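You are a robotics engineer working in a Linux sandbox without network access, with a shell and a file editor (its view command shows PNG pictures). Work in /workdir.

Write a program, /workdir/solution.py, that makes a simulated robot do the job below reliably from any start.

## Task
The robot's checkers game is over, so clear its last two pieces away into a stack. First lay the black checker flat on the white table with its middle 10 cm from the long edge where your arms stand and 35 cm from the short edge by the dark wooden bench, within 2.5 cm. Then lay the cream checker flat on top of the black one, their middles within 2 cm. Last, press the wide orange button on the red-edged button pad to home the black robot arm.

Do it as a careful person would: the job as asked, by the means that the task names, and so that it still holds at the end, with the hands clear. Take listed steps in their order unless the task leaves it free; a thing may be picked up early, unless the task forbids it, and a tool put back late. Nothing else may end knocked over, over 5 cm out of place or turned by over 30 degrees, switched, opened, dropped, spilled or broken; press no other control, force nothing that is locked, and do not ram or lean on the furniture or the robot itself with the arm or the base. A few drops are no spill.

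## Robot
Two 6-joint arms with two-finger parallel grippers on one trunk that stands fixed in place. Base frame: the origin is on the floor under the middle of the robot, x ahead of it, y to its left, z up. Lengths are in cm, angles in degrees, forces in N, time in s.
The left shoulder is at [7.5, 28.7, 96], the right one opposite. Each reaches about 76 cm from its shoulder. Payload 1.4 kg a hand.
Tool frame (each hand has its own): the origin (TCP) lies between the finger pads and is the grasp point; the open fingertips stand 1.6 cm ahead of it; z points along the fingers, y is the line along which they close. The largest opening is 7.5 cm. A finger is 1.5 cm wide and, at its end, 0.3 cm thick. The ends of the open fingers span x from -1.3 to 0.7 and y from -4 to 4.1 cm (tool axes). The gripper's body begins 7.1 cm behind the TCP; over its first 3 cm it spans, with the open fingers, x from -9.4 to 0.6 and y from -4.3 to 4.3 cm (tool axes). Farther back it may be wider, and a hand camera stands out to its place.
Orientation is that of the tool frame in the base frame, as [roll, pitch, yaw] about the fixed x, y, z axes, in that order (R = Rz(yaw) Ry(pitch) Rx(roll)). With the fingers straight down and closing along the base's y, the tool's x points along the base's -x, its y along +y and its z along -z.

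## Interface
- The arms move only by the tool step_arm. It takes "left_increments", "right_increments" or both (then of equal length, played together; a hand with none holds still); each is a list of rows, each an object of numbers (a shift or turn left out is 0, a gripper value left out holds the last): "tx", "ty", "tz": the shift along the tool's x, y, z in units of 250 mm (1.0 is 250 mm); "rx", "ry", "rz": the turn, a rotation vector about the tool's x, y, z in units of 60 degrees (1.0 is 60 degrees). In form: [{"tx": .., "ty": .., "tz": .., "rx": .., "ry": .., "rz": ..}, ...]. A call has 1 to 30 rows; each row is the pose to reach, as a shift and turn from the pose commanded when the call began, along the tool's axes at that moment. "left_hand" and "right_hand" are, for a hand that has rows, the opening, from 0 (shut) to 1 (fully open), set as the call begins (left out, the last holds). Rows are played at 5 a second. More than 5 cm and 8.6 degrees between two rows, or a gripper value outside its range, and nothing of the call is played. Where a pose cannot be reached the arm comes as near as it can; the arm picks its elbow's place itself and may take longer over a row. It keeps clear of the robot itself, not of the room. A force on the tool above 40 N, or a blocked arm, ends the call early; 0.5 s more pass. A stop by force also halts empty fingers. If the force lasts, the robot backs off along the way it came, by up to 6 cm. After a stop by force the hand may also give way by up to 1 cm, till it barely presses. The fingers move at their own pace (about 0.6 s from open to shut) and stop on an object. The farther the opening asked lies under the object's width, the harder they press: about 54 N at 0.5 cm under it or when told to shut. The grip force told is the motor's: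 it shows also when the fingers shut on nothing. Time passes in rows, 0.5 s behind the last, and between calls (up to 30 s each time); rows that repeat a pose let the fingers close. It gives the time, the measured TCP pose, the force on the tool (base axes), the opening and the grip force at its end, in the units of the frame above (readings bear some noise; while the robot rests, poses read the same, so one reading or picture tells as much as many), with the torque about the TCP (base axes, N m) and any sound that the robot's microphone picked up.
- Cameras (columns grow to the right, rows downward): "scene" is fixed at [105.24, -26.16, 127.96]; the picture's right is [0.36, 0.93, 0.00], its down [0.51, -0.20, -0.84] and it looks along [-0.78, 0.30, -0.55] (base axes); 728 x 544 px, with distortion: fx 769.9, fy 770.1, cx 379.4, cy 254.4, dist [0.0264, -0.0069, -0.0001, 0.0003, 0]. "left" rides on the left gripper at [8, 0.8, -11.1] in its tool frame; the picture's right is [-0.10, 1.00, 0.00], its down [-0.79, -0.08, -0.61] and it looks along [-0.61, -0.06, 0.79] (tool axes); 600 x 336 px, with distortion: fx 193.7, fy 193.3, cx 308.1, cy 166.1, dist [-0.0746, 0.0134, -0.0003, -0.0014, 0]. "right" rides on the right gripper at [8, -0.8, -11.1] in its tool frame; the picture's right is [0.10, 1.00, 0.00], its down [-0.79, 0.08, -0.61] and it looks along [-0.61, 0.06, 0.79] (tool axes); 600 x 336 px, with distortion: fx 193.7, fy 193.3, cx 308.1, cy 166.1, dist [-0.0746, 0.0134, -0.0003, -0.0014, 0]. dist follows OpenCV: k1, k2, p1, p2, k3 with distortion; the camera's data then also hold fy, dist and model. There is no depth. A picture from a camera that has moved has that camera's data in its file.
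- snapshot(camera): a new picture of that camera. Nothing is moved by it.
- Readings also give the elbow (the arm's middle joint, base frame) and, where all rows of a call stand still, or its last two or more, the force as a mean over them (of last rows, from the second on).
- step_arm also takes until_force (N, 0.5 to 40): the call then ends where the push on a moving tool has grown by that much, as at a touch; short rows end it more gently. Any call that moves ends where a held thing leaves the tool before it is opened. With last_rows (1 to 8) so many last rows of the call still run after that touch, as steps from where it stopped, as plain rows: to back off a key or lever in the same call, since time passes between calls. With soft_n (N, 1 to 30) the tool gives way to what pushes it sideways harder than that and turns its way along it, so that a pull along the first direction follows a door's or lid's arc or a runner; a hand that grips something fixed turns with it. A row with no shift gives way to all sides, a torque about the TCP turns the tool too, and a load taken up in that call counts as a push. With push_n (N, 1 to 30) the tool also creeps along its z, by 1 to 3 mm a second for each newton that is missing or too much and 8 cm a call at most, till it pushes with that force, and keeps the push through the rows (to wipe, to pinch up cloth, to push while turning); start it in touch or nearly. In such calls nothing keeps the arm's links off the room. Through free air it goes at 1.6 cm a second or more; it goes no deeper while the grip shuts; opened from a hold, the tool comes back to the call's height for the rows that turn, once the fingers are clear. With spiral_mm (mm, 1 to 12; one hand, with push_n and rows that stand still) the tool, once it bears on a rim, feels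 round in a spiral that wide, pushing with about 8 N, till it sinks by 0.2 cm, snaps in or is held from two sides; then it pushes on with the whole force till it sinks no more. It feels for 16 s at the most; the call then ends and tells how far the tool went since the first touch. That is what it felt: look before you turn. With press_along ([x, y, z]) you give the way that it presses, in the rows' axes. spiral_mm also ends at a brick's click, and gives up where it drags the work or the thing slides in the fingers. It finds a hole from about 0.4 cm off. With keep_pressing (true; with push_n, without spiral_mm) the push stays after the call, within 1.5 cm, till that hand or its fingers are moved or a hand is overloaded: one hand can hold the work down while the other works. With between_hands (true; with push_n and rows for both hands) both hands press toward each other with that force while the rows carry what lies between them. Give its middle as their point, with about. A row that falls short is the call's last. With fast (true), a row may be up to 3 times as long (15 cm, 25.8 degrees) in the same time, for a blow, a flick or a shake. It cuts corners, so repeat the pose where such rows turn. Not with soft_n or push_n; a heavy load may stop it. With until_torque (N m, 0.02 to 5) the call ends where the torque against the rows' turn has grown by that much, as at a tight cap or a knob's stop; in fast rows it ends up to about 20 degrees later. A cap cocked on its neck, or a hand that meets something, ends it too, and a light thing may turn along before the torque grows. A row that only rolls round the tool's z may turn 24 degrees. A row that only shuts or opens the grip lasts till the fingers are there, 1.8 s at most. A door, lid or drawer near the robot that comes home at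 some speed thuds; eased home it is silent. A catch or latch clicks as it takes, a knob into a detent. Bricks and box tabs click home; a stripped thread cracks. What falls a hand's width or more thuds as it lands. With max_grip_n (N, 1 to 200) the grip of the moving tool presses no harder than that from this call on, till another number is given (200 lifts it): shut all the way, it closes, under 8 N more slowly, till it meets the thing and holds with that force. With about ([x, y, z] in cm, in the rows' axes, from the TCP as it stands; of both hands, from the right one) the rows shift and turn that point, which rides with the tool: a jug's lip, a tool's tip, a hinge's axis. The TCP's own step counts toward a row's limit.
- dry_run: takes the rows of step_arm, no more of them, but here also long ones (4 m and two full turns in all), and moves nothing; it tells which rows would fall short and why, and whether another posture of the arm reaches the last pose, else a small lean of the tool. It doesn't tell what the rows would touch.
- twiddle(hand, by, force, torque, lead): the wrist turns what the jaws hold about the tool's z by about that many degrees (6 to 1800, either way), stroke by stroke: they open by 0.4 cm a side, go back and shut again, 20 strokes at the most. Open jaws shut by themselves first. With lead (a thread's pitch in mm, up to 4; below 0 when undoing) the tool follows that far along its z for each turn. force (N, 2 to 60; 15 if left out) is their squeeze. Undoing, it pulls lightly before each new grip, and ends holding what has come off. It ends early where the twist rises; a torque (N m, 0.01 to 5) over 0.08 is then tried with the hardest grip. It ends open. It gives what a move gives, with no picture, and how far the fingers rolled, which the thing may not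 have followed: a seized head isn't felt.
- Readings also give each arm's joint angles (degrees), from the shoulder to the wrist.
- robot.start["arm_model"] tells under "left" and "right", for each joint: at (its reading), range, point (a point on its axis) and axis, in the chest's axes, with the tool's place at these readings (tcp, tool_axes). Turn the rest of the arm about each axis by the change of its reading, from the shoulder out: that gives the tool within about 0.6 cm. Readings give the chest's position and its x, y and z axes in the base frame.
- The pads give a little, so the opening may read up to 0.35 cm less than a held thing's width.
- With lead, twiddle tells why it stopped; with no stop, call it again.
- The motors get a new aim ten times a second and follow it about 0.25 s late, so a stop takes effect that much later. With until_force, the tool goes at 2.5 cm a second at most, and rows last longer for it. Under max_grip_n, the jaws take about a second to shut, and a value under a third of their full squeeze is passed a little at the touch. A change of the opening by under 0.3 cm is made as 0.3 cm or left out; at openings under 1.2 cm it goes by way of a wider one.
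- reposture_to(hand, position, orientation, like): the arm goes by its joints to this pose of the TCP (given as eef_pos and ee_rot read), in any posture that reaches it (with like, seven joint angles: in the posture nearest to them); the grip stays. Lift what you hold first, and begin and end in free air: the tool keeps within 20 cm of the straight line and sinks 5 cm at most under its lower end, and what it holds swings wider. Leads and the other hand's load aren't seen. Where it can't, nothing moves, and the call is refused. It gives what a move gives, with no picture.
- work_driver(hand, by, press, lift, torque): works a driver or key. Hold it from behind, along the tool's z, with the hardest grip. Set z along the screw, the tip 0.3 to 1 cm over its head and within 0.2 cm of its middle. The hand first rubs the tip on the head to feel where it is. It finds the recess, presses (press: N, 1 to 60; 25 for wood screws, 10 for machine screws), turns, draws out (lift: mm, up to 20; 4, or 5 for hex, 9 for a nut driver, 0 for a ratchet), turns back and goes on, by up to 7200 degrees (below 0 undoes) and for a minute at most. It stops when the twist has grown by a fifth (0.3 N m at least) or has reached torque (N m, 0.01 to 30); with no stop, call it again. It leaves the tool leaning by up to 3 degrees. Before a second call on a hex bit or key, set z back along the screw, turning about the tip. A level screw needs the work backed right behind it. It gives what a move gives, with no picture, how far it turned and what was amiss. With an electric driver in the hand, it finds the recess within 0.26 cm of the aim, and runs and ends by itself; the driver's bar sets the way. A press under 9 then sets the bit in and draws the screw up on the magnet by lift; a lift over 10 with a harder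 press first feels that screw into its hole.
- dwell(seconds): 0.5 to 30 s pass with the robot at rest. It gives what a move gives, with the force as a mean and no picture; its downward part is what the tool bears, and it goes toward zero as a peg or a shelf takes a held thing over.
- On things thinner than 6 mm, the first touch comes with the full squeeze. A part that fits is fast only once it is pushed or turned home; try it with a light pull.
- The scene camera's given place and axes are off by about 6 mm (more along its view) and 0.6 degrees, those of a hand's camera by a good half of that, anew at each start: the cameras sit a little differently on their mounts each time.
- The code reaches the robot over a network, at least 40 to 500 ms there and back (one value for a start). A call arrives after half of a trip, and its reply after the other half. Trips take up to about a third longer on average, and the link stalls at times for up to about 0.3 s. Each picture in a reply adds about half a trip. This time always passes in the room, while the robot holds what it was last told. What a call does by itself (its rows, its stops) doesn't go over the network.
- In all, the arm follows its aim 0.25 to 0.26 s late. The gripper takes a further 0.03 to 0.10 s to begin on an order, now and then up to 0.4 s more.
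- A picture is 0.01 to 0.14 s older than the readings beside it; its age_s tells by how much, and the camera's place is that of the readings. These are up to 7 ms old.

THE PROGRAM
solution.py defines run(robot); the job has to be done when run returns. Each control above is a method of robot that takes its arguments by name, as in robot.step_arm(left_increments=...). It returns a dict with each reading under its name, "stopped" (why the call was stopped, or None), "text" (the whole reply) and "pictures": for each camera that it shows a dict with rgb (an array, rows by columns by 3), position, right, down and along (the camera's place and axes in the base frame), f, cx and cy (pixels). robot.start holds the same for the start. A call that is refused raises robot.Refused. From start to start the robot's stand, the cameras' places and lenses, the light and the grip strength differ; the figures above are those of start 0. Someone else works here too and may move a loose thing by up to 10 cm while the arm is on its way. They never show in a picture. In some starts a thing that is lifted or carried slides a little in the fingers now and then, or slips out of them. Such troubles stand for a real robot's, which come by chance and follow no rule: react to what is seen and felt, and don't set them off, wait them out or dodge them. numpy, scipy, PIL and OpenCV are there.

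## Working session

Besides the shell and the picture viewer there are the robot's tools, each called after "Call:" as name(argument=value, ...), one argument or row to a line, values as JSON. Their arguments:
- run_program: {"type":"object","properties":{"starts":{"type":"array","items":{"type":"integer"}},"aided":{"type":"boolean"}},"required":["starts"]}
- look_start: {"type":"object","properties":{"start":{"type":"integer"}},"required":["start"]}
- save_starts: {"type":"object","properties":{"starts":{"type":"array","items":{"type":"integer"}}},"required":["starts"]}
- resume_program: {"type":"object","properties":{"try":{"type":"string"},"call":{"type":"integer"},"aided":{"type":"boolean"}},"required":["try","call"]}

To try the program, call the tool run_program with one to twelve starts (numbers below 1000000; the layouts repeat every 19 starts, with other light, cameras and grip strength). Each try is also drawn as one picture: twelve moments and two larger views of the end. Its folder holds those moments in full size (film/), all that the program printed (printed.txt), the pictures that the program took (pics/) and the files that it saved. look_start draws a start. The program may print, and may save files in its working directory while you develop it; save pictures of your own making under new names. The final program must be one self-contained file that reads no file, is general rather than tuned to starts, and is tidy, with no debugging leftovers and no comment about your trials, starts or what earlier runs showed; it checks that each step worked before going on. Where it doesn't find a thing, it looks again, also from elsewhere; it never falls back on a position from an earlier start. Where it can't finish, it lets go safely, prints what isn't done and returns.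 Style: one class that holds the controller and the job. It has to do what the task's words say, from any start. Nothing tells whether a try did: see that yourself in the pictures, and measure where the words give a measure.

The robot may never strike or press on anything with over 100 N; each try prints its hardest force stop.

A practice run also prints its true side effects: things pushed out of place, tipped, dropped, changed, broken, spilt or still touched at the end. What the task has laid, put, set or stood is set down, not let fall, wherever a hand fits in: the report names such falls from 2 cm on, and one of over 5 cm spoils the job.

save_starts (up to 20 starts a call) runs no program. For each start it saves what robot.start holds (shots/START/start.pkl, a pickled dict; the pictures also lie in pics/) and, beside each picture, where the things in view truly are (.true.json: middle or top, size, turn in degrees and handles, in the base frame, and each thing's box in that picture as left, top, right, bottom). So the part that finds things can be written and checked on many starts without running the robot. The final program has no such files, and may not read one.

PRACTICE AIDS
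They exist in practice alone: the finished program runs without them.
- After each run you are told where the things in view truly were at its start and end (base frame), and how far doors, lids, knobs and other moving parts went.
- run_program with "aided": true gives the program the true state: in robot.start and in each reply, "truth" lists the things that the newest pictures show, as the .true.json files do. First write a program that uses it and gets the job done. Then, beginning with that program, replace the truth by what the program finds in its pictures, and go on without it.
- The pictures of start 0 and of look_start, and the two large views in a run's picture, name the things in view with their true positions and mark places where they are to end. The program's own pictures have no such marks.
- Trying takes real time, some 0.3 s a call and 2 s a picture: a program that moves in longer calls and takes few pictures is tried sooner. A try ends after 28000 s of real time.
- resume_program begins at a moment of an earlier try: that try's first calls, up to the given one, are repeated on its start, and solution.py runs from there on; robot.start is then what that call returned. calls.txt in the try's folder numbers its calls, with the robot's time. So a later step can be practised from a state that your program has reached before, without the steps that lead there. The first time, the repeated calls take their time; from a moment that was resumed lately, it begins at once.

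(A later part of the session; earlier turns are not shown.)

View /workdir/work/m1.png

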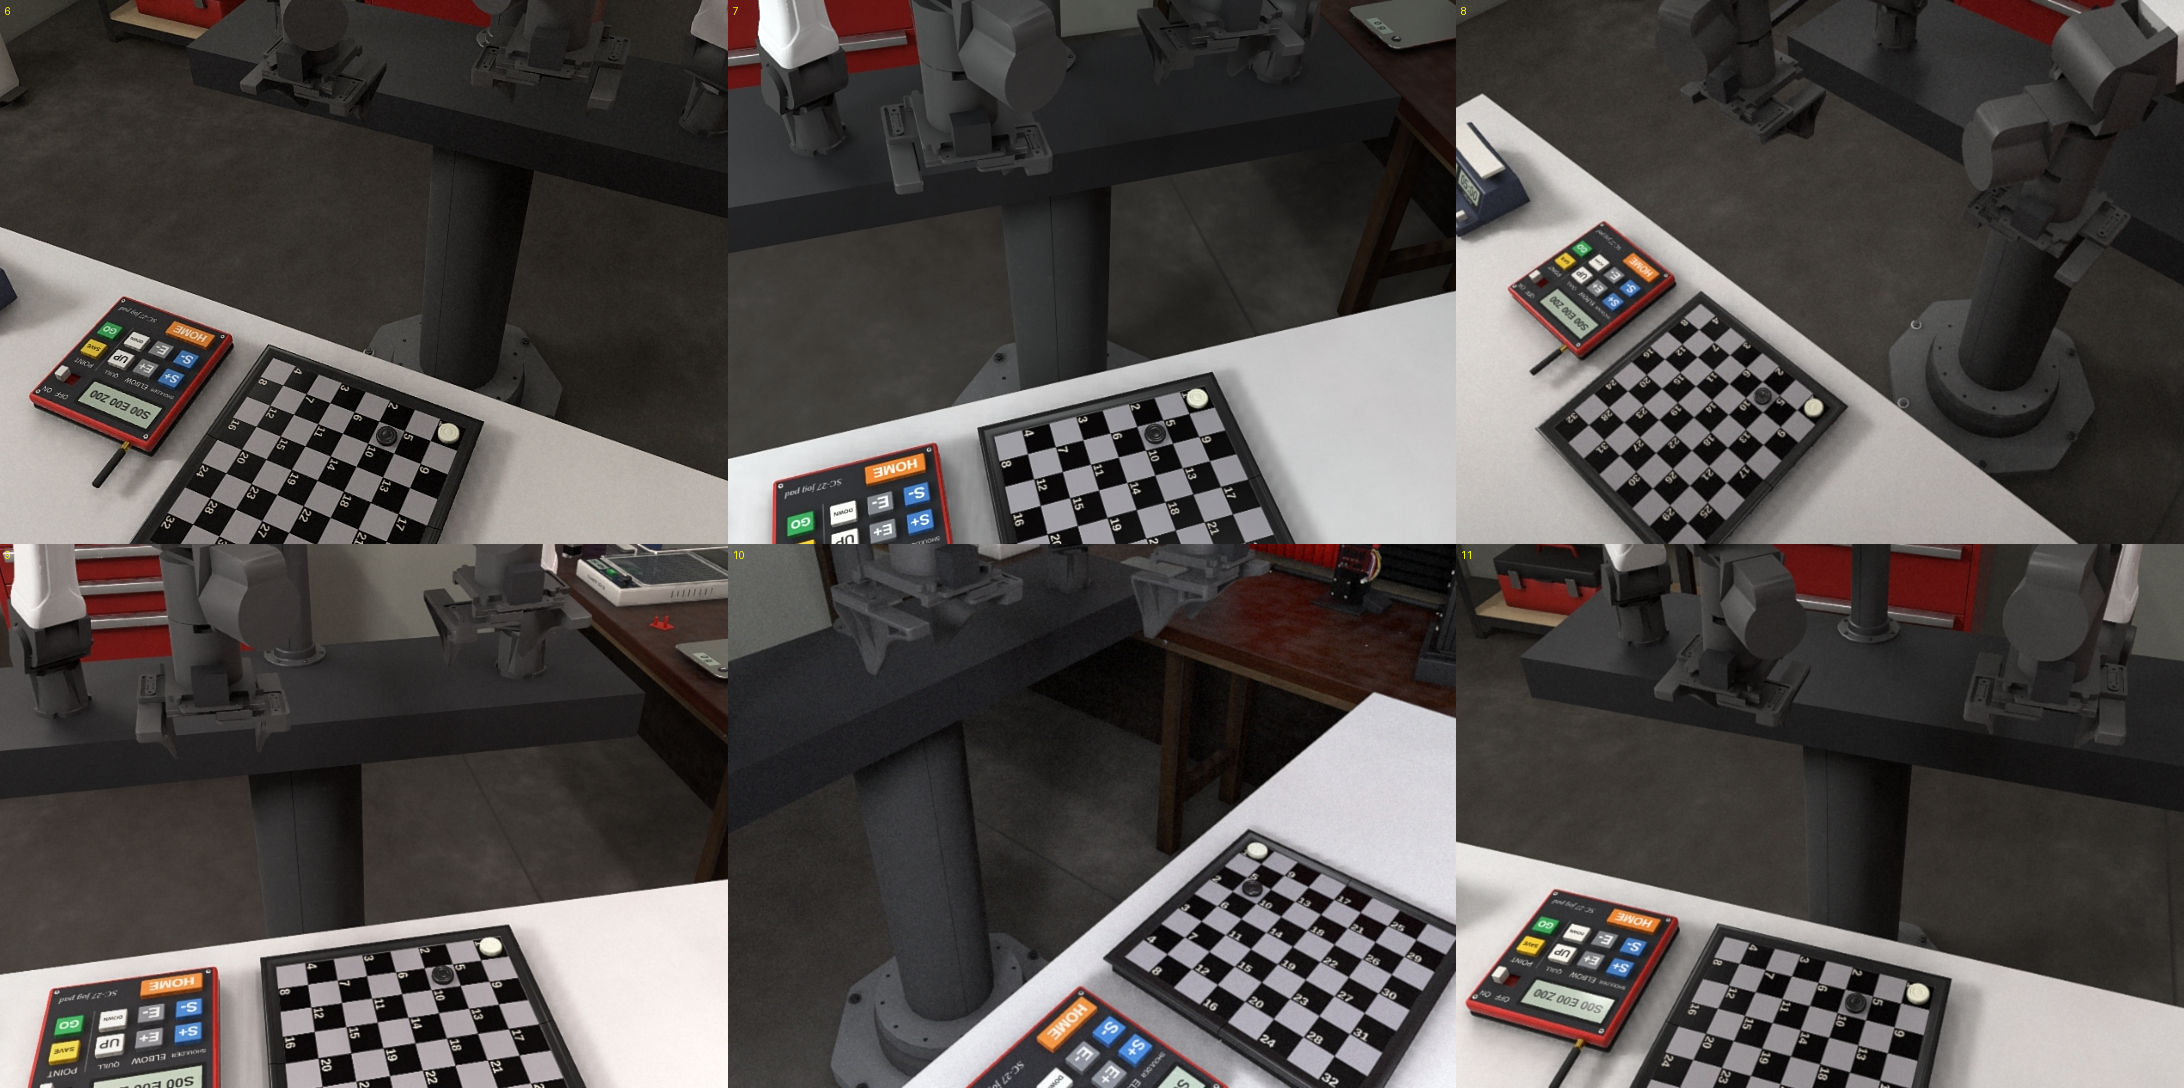

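View /workdir/work/m2.png

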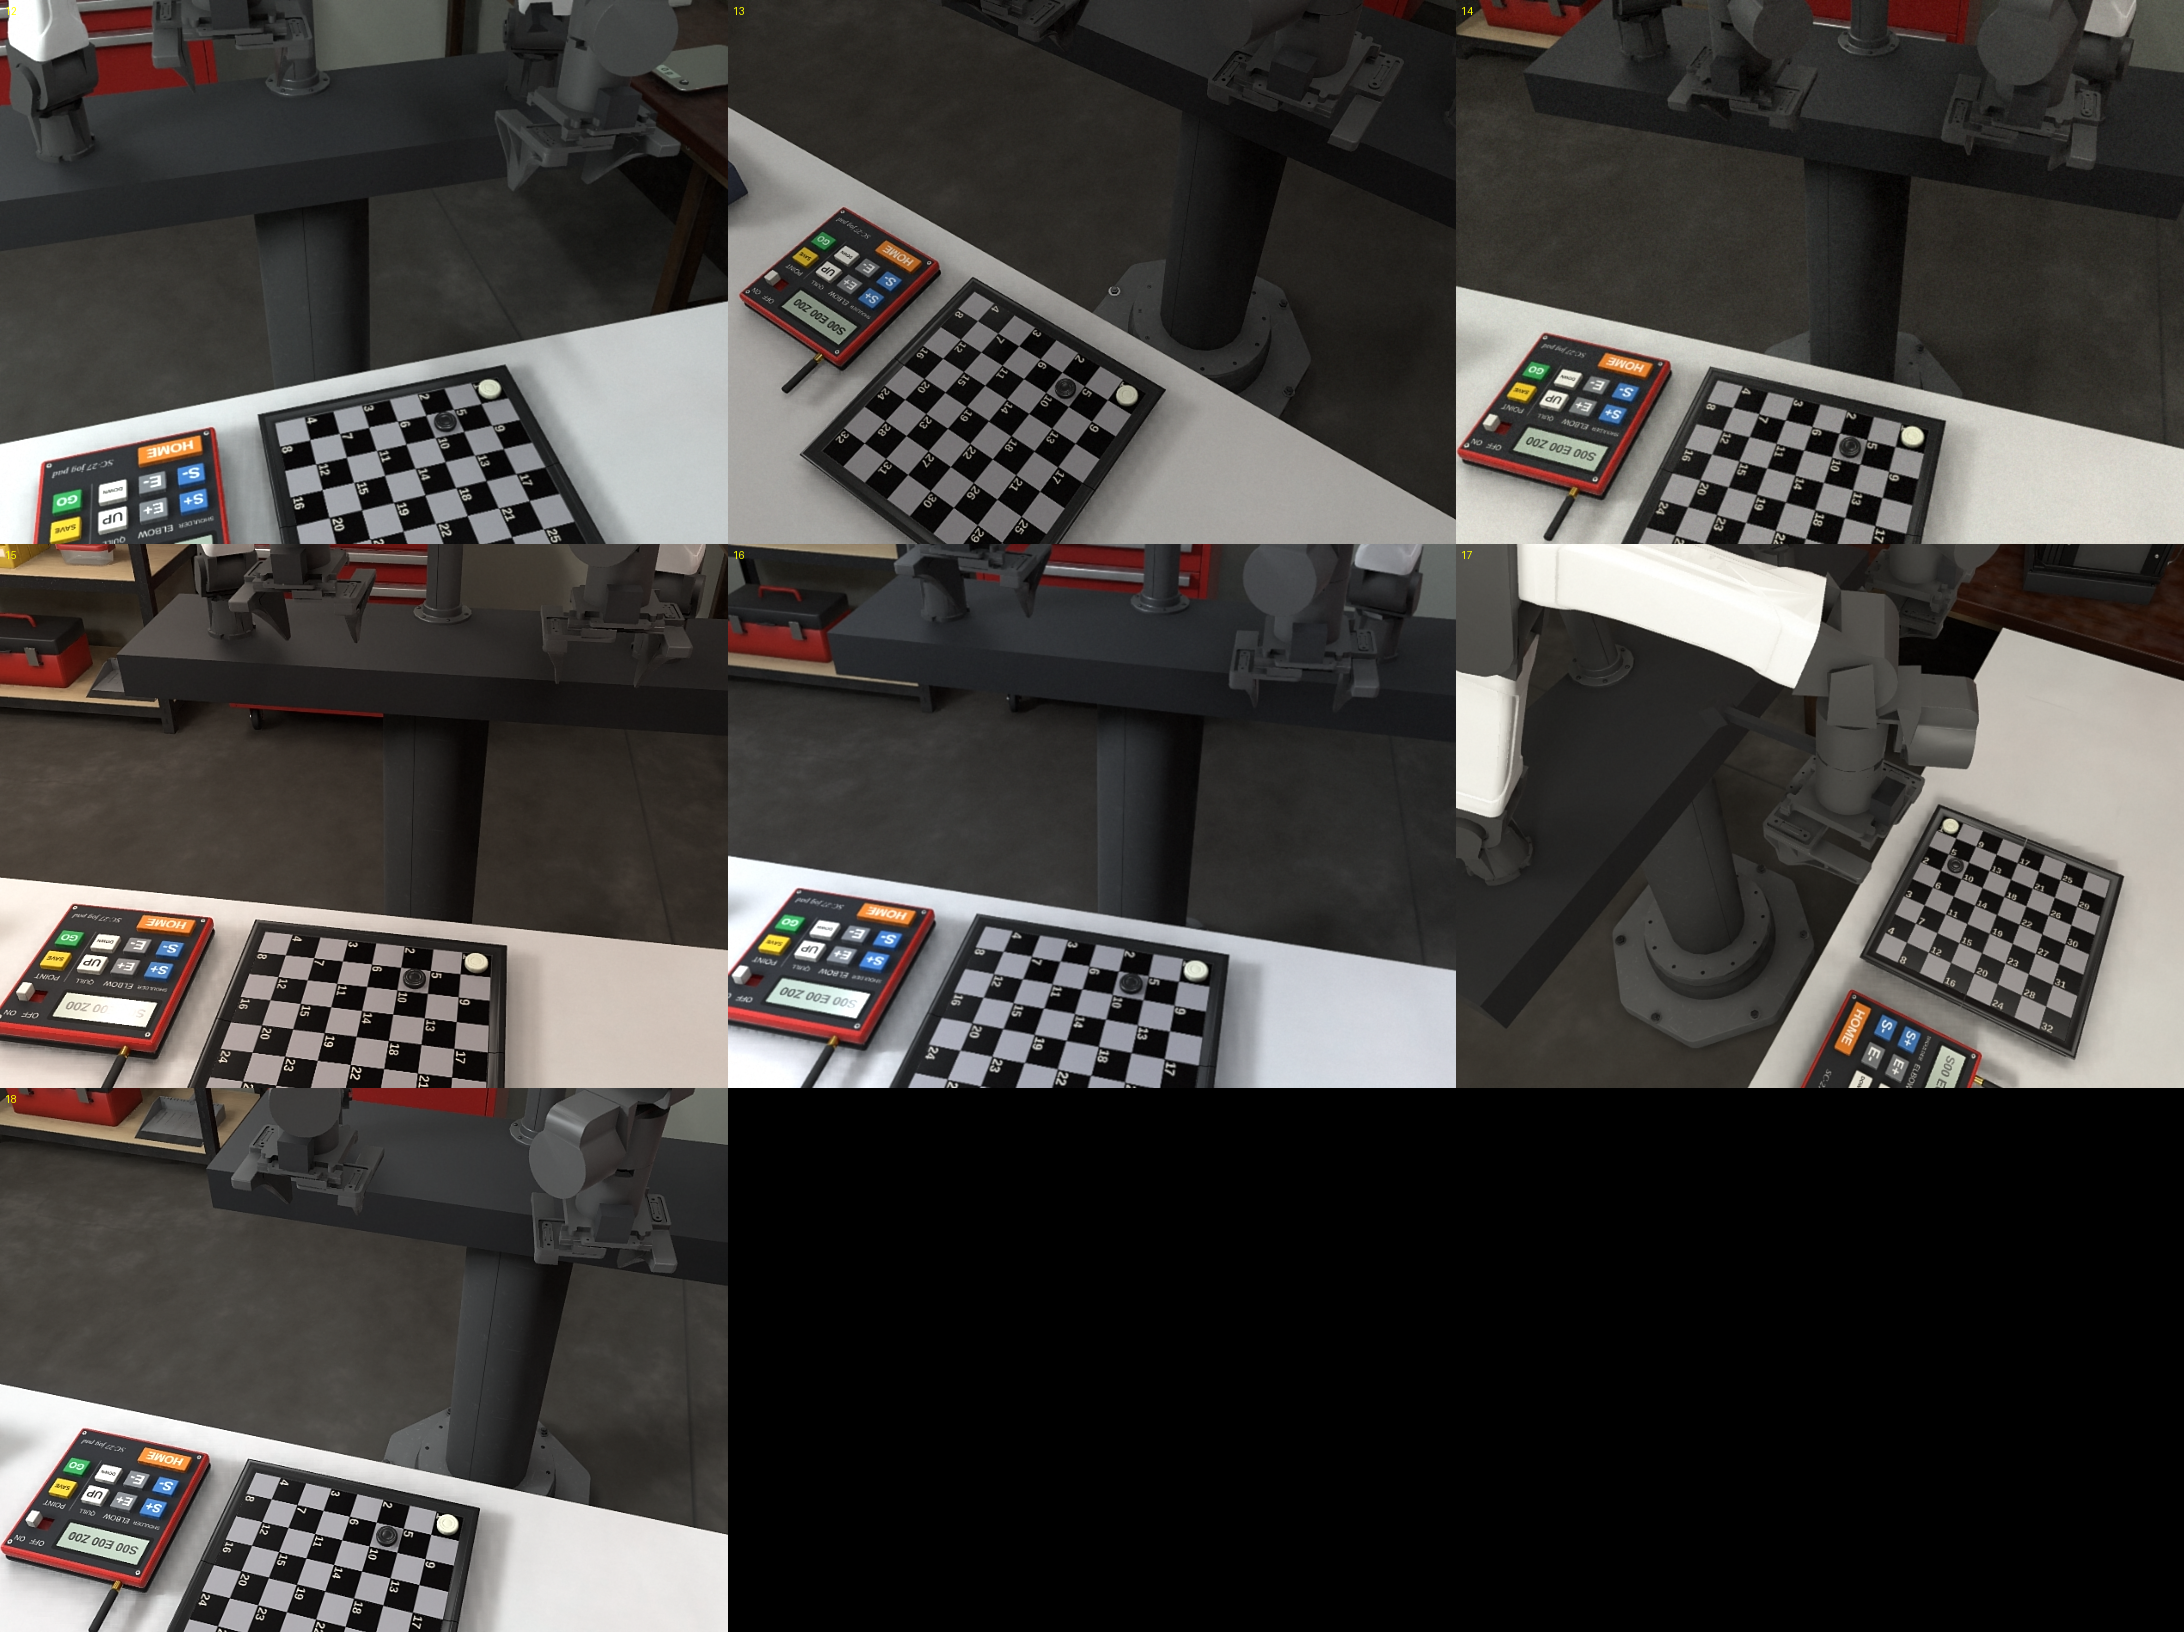

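Call:
look_start(
  start=4,
)

```text
time: 0.0
left_eef_pos: [32.86, 22.13, 98.76]
left_ee_rot: [179.6, 0.4, -179.8]
left_force: [-0.1, -0.3, 0.1]
left_ft_torque: [-0.01, 0.02, -0.01]
left_grip_width: 7.49
left_gripper_force: 0.1
left_joint angles: [14.3, 10.7, 0.0, 91.1, 78.0, 90.5, 14.5]
left_elbow: [12.69, 28.3, 121.91]
right_eef_pos: [27.15, -3.37, 93.3]
right_ee_rot: [-180.0, 0.3, -179.8]
right_force: [0.6, 0.0, 0.2]
right_ft_torque: [0.01, -0.02, 0.02]
right_grip_width: 7.49
right_gripper_force: 0.0
right_joint angles: [46.3, 21.8, 0.0, 89.2, 68.9, 90.3, 46.1]
right_elbow: [14.1, -21.5, 120.5]
chest position: [0.02, -0.0, 95.99]
chest axes: [[1.0, 0.0, 0.0], [0.0, 1.0, 0.0], [0.0, 0.0, 1.0]]
pictures: runs/002_start4/pics/000_scene.png, runs/002_start4/pics/000_right.png, runs/002_start4/pics/000_left.png
```

View /workdir/runs/002_start4/pics/000_scene.png

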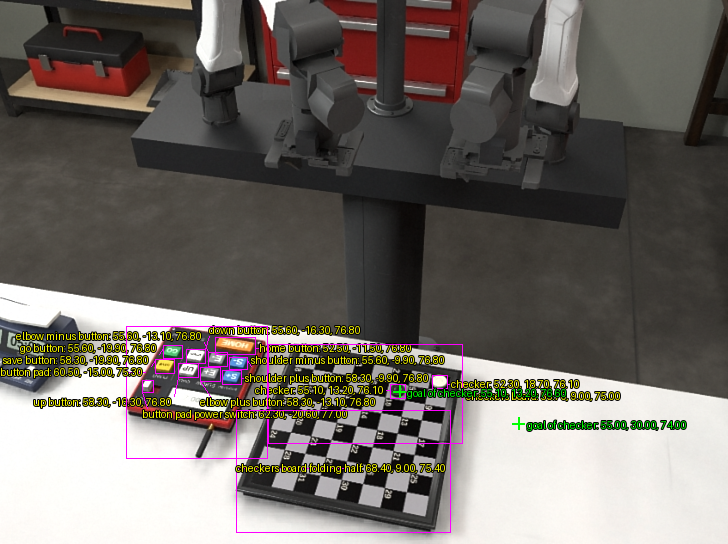

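View /workdir/runs/002_start4/pics/000_left.png

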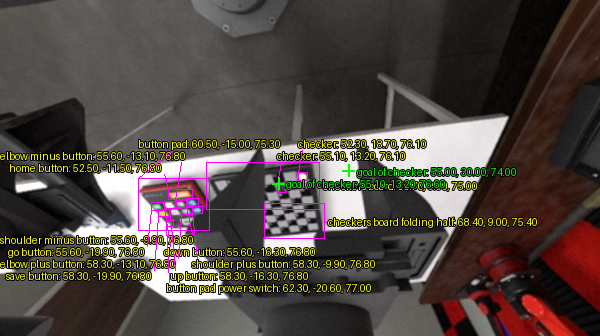

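```bash
cd /workdir; cat > work/kin.py <<'EOF'
import pickle, numpy as np
from scipy.spatial.transform import Rotation as Rot
from scipy.optimize import least_squares
def fk(m,q,chest=np.array([0,0,96.])):
    R=np.eye(3); t=np.zeros(3); pts=[]
    for a,p,ax,qq in zip(m['at'],m['point'],m['axis'],q):
        p=np.array(p); ax=np.array(ax)
        pts.append(R@p+t+chest)
        if np.linalg.norm(ax)<.5: continue
        Rj=Rot.from_rotvec(ax/np.linalg.norm(ax)*np.radians(qq-a)).as_matrix()
        t=R@(p-Rj@p)+t; R=R@Rj
    return R@np.array(m['tcp'])+t+chest, R@np.array(m['tool_axes']).T, pts
def ik(m,p,R,q0=None):
    idx=[0,1,3,4,5,6]
    lo=np.array(m['range'])[idx,0]; hi=np.array(m['range'])[idx,1]
    def f(x):
        q=np.zeros(7); q[idx]=x
        P,RR,_=fk(m,q)
        return np.r_[P-p, 20*Rot.from_matrix(RR@R.T).as_rotvec()]
    x0=np.array(m['at'] if q0 is None else q0)[idx]
    r=least_squares(f,np.clip(x0,lo+.1,hi-.1),bounds=(lo,hi))
    q=np.zeros(7); q[idx]=r.x
    return q,np.linalg.norm(r.fun)
def tool(az,tilt,roll=0):
    R0=np.diag([-1.,1,-1])
    return Rot.from_euler('z',az,degrees=True).as_matrix()@Rot.from_euler('y',-tilt,degrees=True).as_matrix()@R0@Rot.from_euler('z',roll,degrees=True).as_matrix()
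if __name__=='__main__':
    s=pickle.load(open('shots/0/start.pkl','rb'))
    m=s['arm_model']['left']
    pts=np.array(m['point']); print(np.linalg.norm(np.diff(pts,axis=0),axis=1))
    for name,p in dict(b8=(60.1,-6.8,76),c8=(57.3,-1.3,76),g8=(60,10,74.2),b0=(60.1,-1.8,76),b6=(60.1,8.2,76),b4=(55.1,13.2,76),b7=(50.1,-1.8,76),b1=(50.1,13.2,76),g1=(50,30,74.2)).items():
        p=np.array(p); az=np.degrees(np.arctan2(p[1]-30,p[0]-6))
        out=[]
        for tilt in range(0,55,5):
            R=tool(az,tilt)
            for h in (0,):
                q,e=ik(m,p+[0,0,h]-R@[0.3,0,1.4],R)
                out.append(f'{tilt}:{q[3]:.0f}' if e<.05 else f'{tilt}:x')
        print(name,round(az),' '.join(out), np.round(q))
EOF
python3 work/kin.py
python3 - <<'EOF'
import pickle, numpy as np, cv2
from PIL import Image
ims=[]
for n,box in [(0,(400,350,540,455)),(7,(400,360,540,465)),(12,(400,360,540,465)),(16,(370,380,510,485))]:
    s=pickle.load(open(f'/workdir/shots/{n}/start.pkl','rb'))
    ims.append(np.array(Image.fromarray(s['pictures']['scene']['rgb']).crop(box).resize((700,525),Image.BICUBIC)))
Image.fromarray(np.vstack([np.hstack(ims[:2]),np.hstack(ims[2:])])).save('/workdir/work/z.png')
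EOF
```

```text
[ 4.5545362   0.         26.39837874 25.22312431  8.39377746  5.29586631]
b8 -34 0:x 5:x 10:x 15:x 20:x 25:x 30:x 35:x 40:35 45:52 50:63 [34. 66.  0. 63.  1. 90.  0.]
c8 -31 0:x 5:x 10:x 15:x 20:x 25:x 30:46 35:60 40:71 45:79 50:86 [ 31.  55.   0.  86. -11.  90.   0.]
g8 -20 0:x 5:x 10:x 15:x 20:24 25:49 30:63 35:73 40:82 45:89 50:95 [ 20.  53.   0.  95. -18.  90.   0.]
b0 -30 0:x 5:x 10:x 15:x 20:x 25:x 30:x 35:41 40:57 45:67 50:76 [30. 60.  0. 76. -6. 90.  0.]
b6 -22 0:x 5:x 10:x 15:x 20:x 25:42 30:58 35:69 40:78 45:86 50:93 [ 22.  52.   0.  93. -14.  90.   0.]
b4 -19 0:x 5:x 10:38 15:56 20:68 25:78 30:87 35:95 40:101 45:108 50:113 [ 19.  42.   0. 113. -25.  90.   0.]
b7 -36 0:x 5:x 10:x 15:36 20:54 25:67 30:77 35:86 40:93 45:100 50:106 [ 36.  45.   0. 106. -21.  90.   0.]
b1 -21 0:41 5:57 10:69 15:79 20:88 25:96 30:103 35:110 40:116 45:121 50:126 [ 21.  36.   0. 126. -32.  90.   0.]
g1 0 0:64 5:74 10:83 15:92 20:99 25:106 30:113 35:119 40:125 45:130 50:134 [  0.  36.   0. 134. -40.  90.   0.]
```

View /workdir/work/z.png

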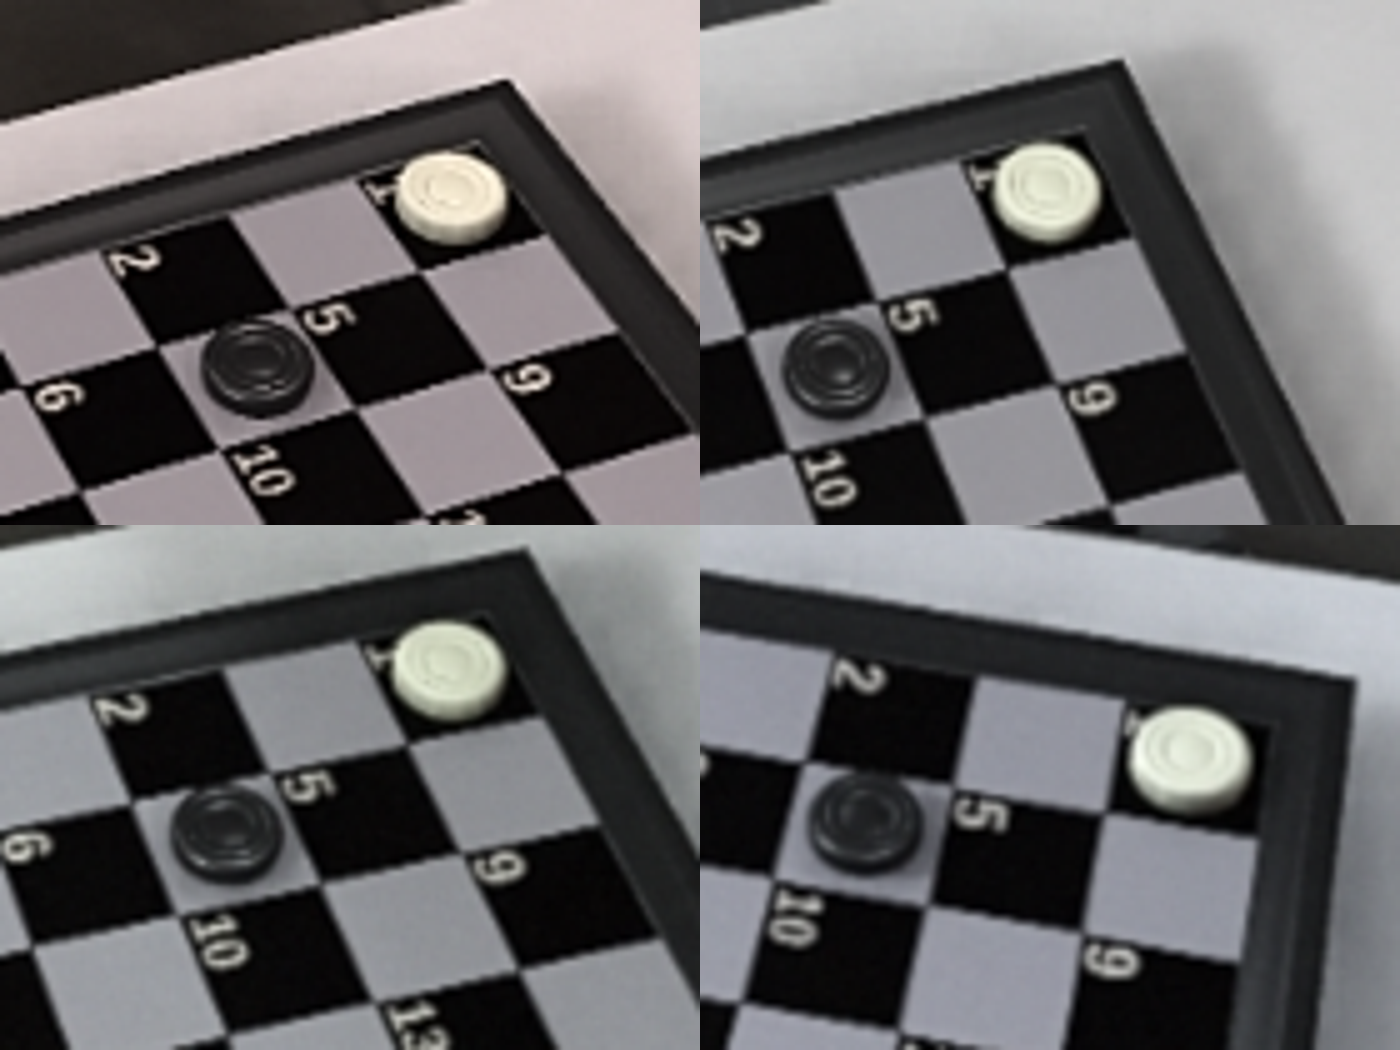

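```bash
cd /workdir; cat > work/base.py <<'EOF'
import pickle, numpy as np
from scipy.spatial.transform import Rotation as Rot
np.set_printoptions(precision=2, suppress=True, linewidth=200)
def tool(az,tilt,roll=0):
    R0=np.diag([-1.,1,-1])
    return Rot.from_euler('z',az,degrees=True).as_matrix()@Rot.from_euler('y',-tilt,degrees=True).as_matrix()@R0@Rot.from_euler('z',roll,degrees=True).as_matrix()
class X:
    def __init__(s,robot):
        s.r=robot; s.last=robot.start; s.log=[('start',robot.start)]
        s.cmd={h:s.pose(h) for h in ('left','right')}
    def pose(s,h):
        return np.array(s.last[h+'_eef_pos'],float), Rot.from_euler('xyz',s.last[h+'_ee_rot'],degrees=True).as_matrix()
    def go(s,h,p,R,step=3.,hold=1,tag='',grip=None,**kw):
        p0,R0=s.cmd[h]; p=np.array(p,float)
        d=R0.T@(p-p0); rv=Rot.from_matrix(R0.T@R).as_rotvec(degrees=True)
        n=int(max(1,np.ceil(np.linalg.norm(d)/step),np.ceil(np.linalg.norm(rv)/6)))
        fr=[(i+1)/n for i in range(n)]+[1]*hold
        rows=[dict(zip(('tx','ty','tz','rx','ry','rz'),map(float,np.r_[d*f/25,rv*f/60]))) for f in fr]
        a={h+'_increments':rows}
        if grip is not None: a[h+'_hand']=grip
        s.last=s.r.step_arm(**a,**kw); s.cmd[h]=(p,R)
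        s.note(h,tag)
        return s.last
    def note(s,h,tag):
        P,RR=s.pose(h); p,R=s.cmd[h]
        print(tag,'t',s.last['time'],'cmd',p,'err',P-p,'rot',Rot.from_matrix(RR@R.T).as_rotvec(degrees=True),'F',s.last[h+'_force'],'w',s.last[h+'_grip_width'],s.last[h+'_gripper_force'],'q',s.last[h+'_joint angles'],s.last['stopped'],list(s.last.get('pictures',{})))
        s.log.append((tag,dict(s.last,cmd=(p,R))))
    def snap(s,c,tag=''):
        r=s.r.snapshot(camera=c); s.log.append((tag,r)); return r
    def save(s): pickle.dump(s.log,open('log.pkl','wb'))
EOF
cat work/base.py > solution.py; cat >> solution.py <<'EOF'
def run(robot):
    x=X(robot)
    try:
        T=robot.start['truth']
        print(T if not isinstance(T,dict) else T.keys())
        things=T if isinstance(T,list) else sum((v if isinstance(v,list) else v['things'] for v in T.values()),[])
        ch=sorted({tuple(t['centre']) for t in things if t['name']=='checker'},key=lambda c:c[1])
        b=np.array(ch[0]); c=np.array(ch[1]); g=np.array([b[0]-.1,b[1]+16.8,74])
        az=lambda p:np.degrees(np.arctan2(p[1]-30,p[0]-6))
        x.go('left',[38,g[1]+8,98],tool(0,0),tag='view0',grip=1.)
        print(x.last['text'])
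        r=x.snap('left','s'); print(r.keys()); print(r['text'])
        x.go('left',[44,g[1]+8,92],tool(0,0),tag='view1')
        x.go('left',[44,g[1],90],tool(-20,10),tag='view2')
        for h,back in ((14,8),(8,4),(5,1),(3,0)):
            R=tool(az(b),42); u=np.array([np.cos(np.radians(az(b))),np.sin(np.radians(az(b))),0])
            x.go('left',b+[0,0,h]-back*u-R@[.3,0,1.4],R,tag=f'over{h}',grip=.55,step=2)
        p,R=x.cmd['left']
        for d in ([0,0,.2],[0,0,.2],[0,0,.2],[0,0,-.2],[0,0,-.2],[0,0,-.2],[0,.2,0],[0,.2,0],[0,.2,0],[0,-.2,0],[0,-.2,0],[0,-.2,0]):
            p=p+d; x.go('left',p,R,tag='small')
        x.go('left',p+[-4,0,8],R,tag='up',grip=0.)
    finally:
        x.save()
EOF
```

```text
(no output)
```

Call:
run_program(
  starts=[8],
  aided=true,
)

```text
start 8: the program ran to its end; ended at 25 s after 21 calls; force stops 0; side effects: none; picture: runs/003_start8/film.png
truly, at the start (base frame, cm): checker middle [60.1, -6.8, 76.1], turned 0.0 degrees; white table top [90.3, -19.0, 74.0], turned 0.0 degrees; checker middle [57.3, -1.3, 76.1], turned 0.0 degrees; home button middle [57.5, -31.5, 76.8], slid to -0.0 (shut 0.0, open 0.2); shoulder minus button middle [60.6, -29.9, 76.8], slid to -0.0 (shut 0.0, open 0.2); elbow minus button middle [60.6, -33.1, 76.8], slid to -0.0 (shut 0.0, open 0.2); shoulder plus button middle [63.3, -29.9, 76.8], slid to -0.0 (shut 0.0, open 0.2); checkers board middle [60.7, -11.0, 75.0], turned 0.0 degrees; down button middle [60.6, -36.3, 76.8], slid to -0.0 (shut 0.0, open 0.2); elbow plus button middle [63.3, -33.1, 76.8], slid to -0.0 (shut 0.0, open 0.2); go button middle [60.6, -39.9, 76.8], slid to -0.0 (shut 0.0, open 0.2); up button middle [63.3, -36.3, 76.8], slid to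 -0.0 (shut 0.0, open 0.2); button pad middle [65.5, -35.0, 75.3], turned -90.0 degrees; save button middle [63.3, -39.9, 76.8], slid to -0.0 (shut 0.0, open 0.2); button pad power switch middle [67.3, -40.6, 77.0], slid to 1.2 (shut 0.0, open 1.2); checkers board folding half middle [73.4, -11.0, 75.4], turned to 0.0 degrees (shut 180.0, open 0.0)
truly, at the end (base frame, cm): checker middle [60.1, -6.8, 76.1], turned 0.0 degrees; white table top [90.3, -19.0, 74.0], turned 0.0 degrees; checker middle [57.3, -1.3, 76.1], turned 0.0 degrees; home button middle [57.5, -31.5, 76.8], slid to -0.0 (shut 0.0, open 0.2); checkers board middle [60.7, -11.0, 75.0], turned 0.0 degrees; checkers board folding half middle [73.4, -11.0, 75.4], turned to 0.0 degrees (shut 180.0, open 0.0); shoulder minus button middle [60.6, -29.9, 76.8], slid to -0.0 (shut 0.0, open 0.2); shoulder plus button middle [63.3, -29.9, 76.8], slid to -0.0 (shut 0.0, open 0.2); elbow minus button middle [60.6, -33.1, 76.8], slid to -0.0 (shut 0.0, open 0.2); elbow plus button middle [63.3, -33.1, 76.8], slid to -0.0 (shut 0.0, open 0.2); down button middle [60.6, -36.3, 76.8], slid to -0.0 (shut 0.0, open 0.2); button pad middle [65.5, -35.0, 75.3], turned -90.0 degrees; up button middle [63.3, -36.3, 76.8], slid to -0.0 (shut 0.0, open 0.2); go button middle [60.6, -39.9, 76.8], slid to -0.0 (shut 0.0, open 0.2); save button middle [63.3, -39.9, 76.8], slid to -0.0 (shut 0.0, open 0.2); button pad power switch middle [67.3, -40.6, 77.0], slid to 1.2 (shut 0.0, open 1.2)
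truly, parts that move: home button slides from 0 (shut) to 2 (open) mm: -0 at the start, -0 to -0 on the way, -0 at the end; shoulder minus button slides from 0 (shut) to 2 (open) mm: -0 at the start, -0 to -0 on the way, -0 at the end; elbow minus button slides from 0 (shut) to 2 (open) mm: -0 at the start, -0 to -0 on the way, -0 at the end; shoulder plus button slides from 0 (shut) to 2 (open) mm: -0 at the start, -0 to -0 on the way, -0 at the end; down button slides from 0 (shut) to 2 (open) mm: -0 at the start, -0 to -0 on the way, -0 at the end; elbow plus button slides from 0 (shut) to 2 (open) mm: -0 at the start, -0 to -0 on the way, -0 at the end; go button slides from 0 (shut) to 2 (open) mm: -0 at the start, -0 to -0 on the way, -0 at the end; up button slides from 0 (shut) to 2 (open) mm: -0 at the start, -0 to -0 on the way, -0 at the end
, 90.3, 0.4] None []
over5 t 10.3 cmd [58.68 -5.84 82.34] err [ 0.09 -0.    0.6 ] rot [-0.4  -0.46  0.56] F [-7.7, 4.4, 0.4] w 4.09 0.1 q [34.2, 64.5, 0.0, 47.9, 25.0, 90.3, 0.4] None []
over3 t 11.5 cmd [59.51 -6.4  80.34] err [0.09 0.02 0.64] rot [-0.4  -0.46  0.56] F [-8.0, 5.2, 0.7] w 4.09 0.1 q [34.2, 69.8, 0.0, 41.8, 25.8, 90.4, 0.5] None []
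small t 12.5 cmd [59.51 -6.4  80.54] err [ 0.08 -0.    0.49] rot [-0.34 -0.37  0.56] F [-5.4, 4.9, 0.1] w 4.09 0.0 q [34.2, 69.8, 0.0, 41.7, 26.0, 90.4, 0.4] None []
small t 13.6 cmd [59.51 -6.4  80.74] err [ 0.19 -0.03  0.58] rot [-0.4  -0.46  0.56] F [-5.7, 4.9, 0.1] w 4.09 0.2 q [34.2, 70.1, 0.0, 40.5, 26.8, 90.4, 0.4] None []
small t 14.6 cmd [59.51 -6.4  80.94] err [ 0.21 -0.    0.4 ] rot [-0.33 -0.5   0.62] F [-2.1, 0.8, 0.3] w 4.09 0.1 q [34.2, 70.1, 0.0, 40.6, 26.8, 90.3, 0.4] None []
small t 15.6 cmd [59.51 -6.4  80.74] err [ 0.16 -0.04  0.57] rot [-0.28 -0.41  0.52] F [-4.9, 3.6, 0.6] w 4.09 0.2 q [34.3, 70.1, 0.0, 40.5, 26.9, 90.4, 0.4] None []
small t 16.6 cmd [59.51 -6.4  80.54] err [ 0.18 -0.01  0.76] rot [-0.28 -0.41  0.62] F [-3.1, 2.4, 1.0] w 4.09 0.1 q [34.2, 70.1, 0.0, 40.5, 26.9, 90.3, 0.4] None []
small t 17.6 cmd [59.51 -6.4  80.34] err [ 0.18 -0.04  0.94] rot [-0.34 -0.5   0.52] F [-2.1, 1.3, 1.0] w 4.09 0.1 q [34.2, 70.1, 0.0, 40.6, 26.7, 90.4, 0.4] None []
small t 18.7 cmd [59.51 -6.2  80.34] err [ 0.08 -0.07  0.51] rot [-0.17 -0.25  0.52] F [0.8, -0.9, 1.7] w 4.09 0.1 q [34.1, 70.1, 0.0, 41.5, 26.2, 90.3, 0.3] None []
small t 19.7 cmd [59.51 -6.   80.34] err [ 0.07 -0.12  0.31] rot [ 0.01 -0.12  0.49] F [1.8, -1.4, 0.6] w 4.09 0.1 q [34.0, 70.0, 0.0, 41.9, 26.0, 90.3, 0.2] None []
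small t 20.7 cmd [59.51 -5.8  80.34] err [-0.23 -0.04 -0.61] rot [0.52 0.5  0.46] F [-0.4, -0.1, -1.7] w 4.09 0.1 q [34.0, 70.0, 0.0, 43.8, 24.9, 90.2, 0.0] None []
small t 21.8 cmd [59.51 -6.   80.34] err [-0.09  0.01 -0.22] rot [0.29 0.16 0.36] F [-4.1, 2.5, -1.1] w 4.09 0.1 q [34.0, 70.0, 0.0, 43.0, 25.3, 90.2, 0.0] None []
small t 22.8 cmd [59.51 -6.2  80.34] err [ 0.05 -0.03  0.24] rot [ 0.01 -0.25  0.36] F [-5.9, 2.7, 0.4] w 4.09 0.1 q [34.1, 70.1, 0.0, 42.0, 25.7, 90.2, 0.1] None []
small t 23.8 cmd [59.51 -6.4  80.34] err [0.08 0.02 0.46] rot [-0.1  -0.41  0.26] F [-6.9, 3.9, 0.3] w 4.09 0.1 q [34.2, 70.1, 0.0, 41.4, 26.0, 90.3, 0.1] None []
up t 25.2 cmd [55.51 -6.4  88.34] err [ 0.22  0.12 -0.65] rot [-0.01  0.12 -0.04] F [8.9, -6.2, -0.9] w 0.0 30.9 q [36.3, 55.3, 0.0, 54.1, 28.7, 91.3, 1.6] None []
```

```bash
cd /workdir; ls -R runs/003_start8 | head -50; cut -c1-400 runs/003_start8/printed.txt | head -70; cat runs/003_start8/calls.txt | cut -c1-200 | head
```

```text
runs/003_start8:
calls.txt
film
film.png
log.pkl
pics
printed.txt
solution.py

runs/003_start8/film:
00_0s.png
01_0s.png
02_7s.png
03_7s.png
04_13s.png
05_13s.png
06_18s.png
07_18s.png
08_23s.png
09_23s.png
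10_25s.png
11_25s.png

runs/003_start8/pics:
000_left.json
000_left.png
000_right.json
000_right.png
000_scene.json
000_scene.png
002_left.json
002_left.png
[{'name': 'checker', 'centre': [60.1, -6.8, 76.1], 'size': [2.1, 2.1, 0.6], 'yaw': 0.0, 'tilt': 0, 'foot_top_z': [75.8, 76.3]}, {'name': 'white table', 'top': [90.3, -19.0, 74.0], 'size': [78.6, 126.0], 'yaw': 0.0}, {'name': 'checker', 'centre': [57.3, -1.3, 76.1], 'size': [2.1, 2.1, 0.6], 'yaw': 0.0, 'tilt': 0, 'foot_top_z': [75.8, 76.3]}, {'name': 'home button', 'centre': [57.5, -31.5, 76.8], 'h
view0 t 1.6 cmd [38. 18. 98.] err [-0.16 -0.01  0.07] rot [-0.2 -0.3 -0. ] F [-5.5, 1.2, -2.9] w 7.49 0.0 q [18.3, 24.3, 0.0, 74.8, 80.6, 89.9, 18.3] None []
time: 1.6
left_eef_pos: [37.84, 17.99, 98.07]
left_ee_rot: [-179.8, 0.3, -180.0]
left_force: [-5.5, 1.2, -2.9]
left_ft_torque: [0.01, -0.07, 0.03]
left_grip_width: 7.49
left_gripper_force: 0.0
left_joint angles: [18.3, 24.3, 0.0, 74.8, 80.6, 89.9, 18.3]
left_elbow: [18.22, 25.99, 120.09]
right_eef_pos: [38.09, -22.46, 95.48]
right_ee_rot: [179.6, 0.2, -180.0]
right_force: [0.8, -1.0, -1.0]
right_ft_torque: [-0.02, 0.01, 0.0]
right_grip_width: 7.49
right_gripper_force: 0.0
right_joint angles: [11.5, 22.1, 0.0, 83.8, 73.8, 89.6, 11.5]
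right_elbow: [17.69, -27.6, 120.5]
left joints allow a turn about the tool's z of: [140.0, -100.0]
chest position: [-0.01, 0.01, 96.0]
chest axes: [[1.0, 0.0, 0.0], [0.0, 1.0, 0.0], [0.0, 0.0, 1.0]]
dict_keys(['stopped', 'text', 'taken', 'truth', 'pictures'])
taken
view1 t 3.2 cmd [44. 18. 92.] err [-0.31 -0.09  0.33] rot [-0.1 -0.1 -0. ] F [-6.7, 0.7, -1.7] w 7.49 0.0 q [16.0, 38.8, 0.0, 65.5, 75.6, 89.9, 16.0] None []
view2 t 4.8 cmd [44. 10. 90.] err [-0.04  0.09 -0.36] rot [0.14 0.69 0.38] F [5.9, -2.3, 1.4] w 7.49 0.1 q [27.3, 38.1, 0.0, 71.9, 60.8, 91.1, 7.6] None []
over14 t 7.2 cmd [52.9  -1.9  91.34] err [0.04 0.19 0.58] rot [-0.28 -0.29  0.66] F [-3.8, 3.7, 0.4] w 4.09 0.1 q [34.1, 39.4, 0.0, 72.9, 25.3, 90.2, 0.4] None []
over8 t 8.9 cmd [56.2  -4.15 85.34] err [-0.18  0.24  0.33] rot [0.11 0.29 0.56] F [-5.8, 3.8, 0.8] w 4.09 0.0 q [34.2, 53.0, 0.0, 63.1, 22.3, 90.3, 0.4] None []
over5 t 10.3 cmd [58.68 -5.84 82.34] err [ 0.09 -0.    0.6 ] rot [-0.4  -0.46  0.56] F [-7.7, 4.4, 0.4] w 4.09 0.1 q [34.2, 64.5, 0.0, 47.9, 25.0, 90.3, 0.4] None []
over3 t 11.5 cmd [59.51 -6.4  80.34] err [0.09 0.02 0.64] rot [-0.4  -0.46  0.56] F [-8.0, 5.2, 0.7] w 4.09 0.1 q [34.2, 69.8, 0.0, 41.8, 25.8, 90.4, 0.5] None []
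small t 12.5 cmd [59.51 -6.4  80.54] err [ 0.08 -0.    0.49] rot [-0.34 -0.37  0.56] F [-5.4, 4.9, 0.1] w 4.09 0.0 q [34.2, 69.8, 0.0, 41.7, 26.0, 90.4, 0.4] None []
small t 13.6 cmd [59.51 -6.4  80.74] err [ 0.19 -0.03  0.58] rot [-0.4  -0.46  0.56] F [-5.7, 4.9, 0.1] w 4.09 0.2 q [34.2, 70.1, 0.0, 40.5, 26.8, 90.4, 0.4] None []
small t 14.6 cmd [59.51 -6.4  80.94] err [ 0.21 -0.    0.4 ] rot [-0.33 -0.5   0.62] F [-2.1, 0.8, 0.3] w 4.09 0.1 q [34.2, 70.1, 0.0, 40.6, 26.8, 90.3, 0.4] None []
small t 15.6 cmd [59.51 -6.4  80.74] err [ 0.16 -0.04  0.57] rot [-0.28 -0.41  0.52] F [-4.9, 3.6, 0.6] w 4.09 0.2 q [34.3, 70.1, 0.0, 40.5, 26.9, 90.4, 0.4] None []
small t 16.6 cmd [59.51 -6.4  80.54] err [ 0.18 -0.01  0.76] rot [-0.28 -0.41  0.62] F [-3.1, 2.4, 1.0] w 4.09 0.1 q [34.2, 70.1, 0.0, 40.5, 26.9, 90.3, 0.4] None []
small t 17.6 cmd [59.51 -6.4  80.34] err [ 0.18 -0.04  0.94] rot [-0.34 -0.5   0.52] F [-2.1, 1.3, 1.0] w 4.09 0.1 q [34.2, 70.1, 0.0, 40.6, 26.7, 90.4, 0.4] None []
small t 18.7 cmd [59.51 -6.2  80.34] err [ 0.08 -0.07  0.51] rot [-0.17 -0.25  0.52] F [0.8, -0.9, 1.7] w 4.09 0.1 q [34.1, 70.1, 0.0, 41.5, 26.2, 90.3, 0.3] None []
small t 19.7 cmd [59.51 -6.   80.34] err [ 0.07 -0.12  0.31] rot [ 0.01 -0.12  0.49] F [1.8, -1.4, 0.6] w 4.09 0.1 q [34.0, 70.0, 0.0, 41.9, 26.0, 90.3, 0.2] None []
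small t 20.7 cmd [59.51 -5.8  80.34] err [-0.23 -0.04 -0.61] rot [0.52 0.5  0.46] F [-0.4, -0.1, -1.7] w 4.09 0.1 q [34.0, 70.0, 0.0, 43.8, 24.9, 90.2, 0.0] None []
small t 21.8 cmd [59.51 -6.   80.34] err [-0.09  0.01 -0.22] rot [0.29 0.16 0.36] F [-4.1, 2.5, -1.1] w 4.09 0.1 q [34.0, 70.0, 0.0, 43.0, 25.3, 90.2, 0.0] None []
small t 22.8 cmd [59.51 -6.2  80.34] err [ 0.05 -0.03  0.24] rot [ 0.01 -0.25  0.36] F [-5.9, 2.7, 0.4] w 4.09 0.1 q [34.1, 70.1, 0.0, 42.0, 25.7, 90.2, 0.1] None []
small t 23.8 cmd [59.51 -6.4  80.34] err [0.08 0.02 0.46] rot [-0.1  -0.41  0.26] F [-6.9, 3.9, 0.3] w 4.09 0.1 q [34.2, 70.1, 0.0, 41.4, 26.0, 90.3, 0.1] None []
up t 25.2 cmd [55.51 -6.4  88.34] err [ 0.22  0.12 -0.65] rot [-0.01  0.12 -0.04] F [8.9, -6.2, -0.9] w 0.0 30.9 q [36.3, 55.3, 0.0, 54.1, 28.7, 91.3, 1.6] None []
1 1.6 s step_arm
2 1.7 s snapshot
3 3.2 s step_arm
4 4.8 s step_arm
5 7.2 s step_arm
6 8.9 s step_arm
7 10.3 s step_arm
8 11.5 s step_arm
9 12.5 s step_arm
10 13.6 s step_arm
```

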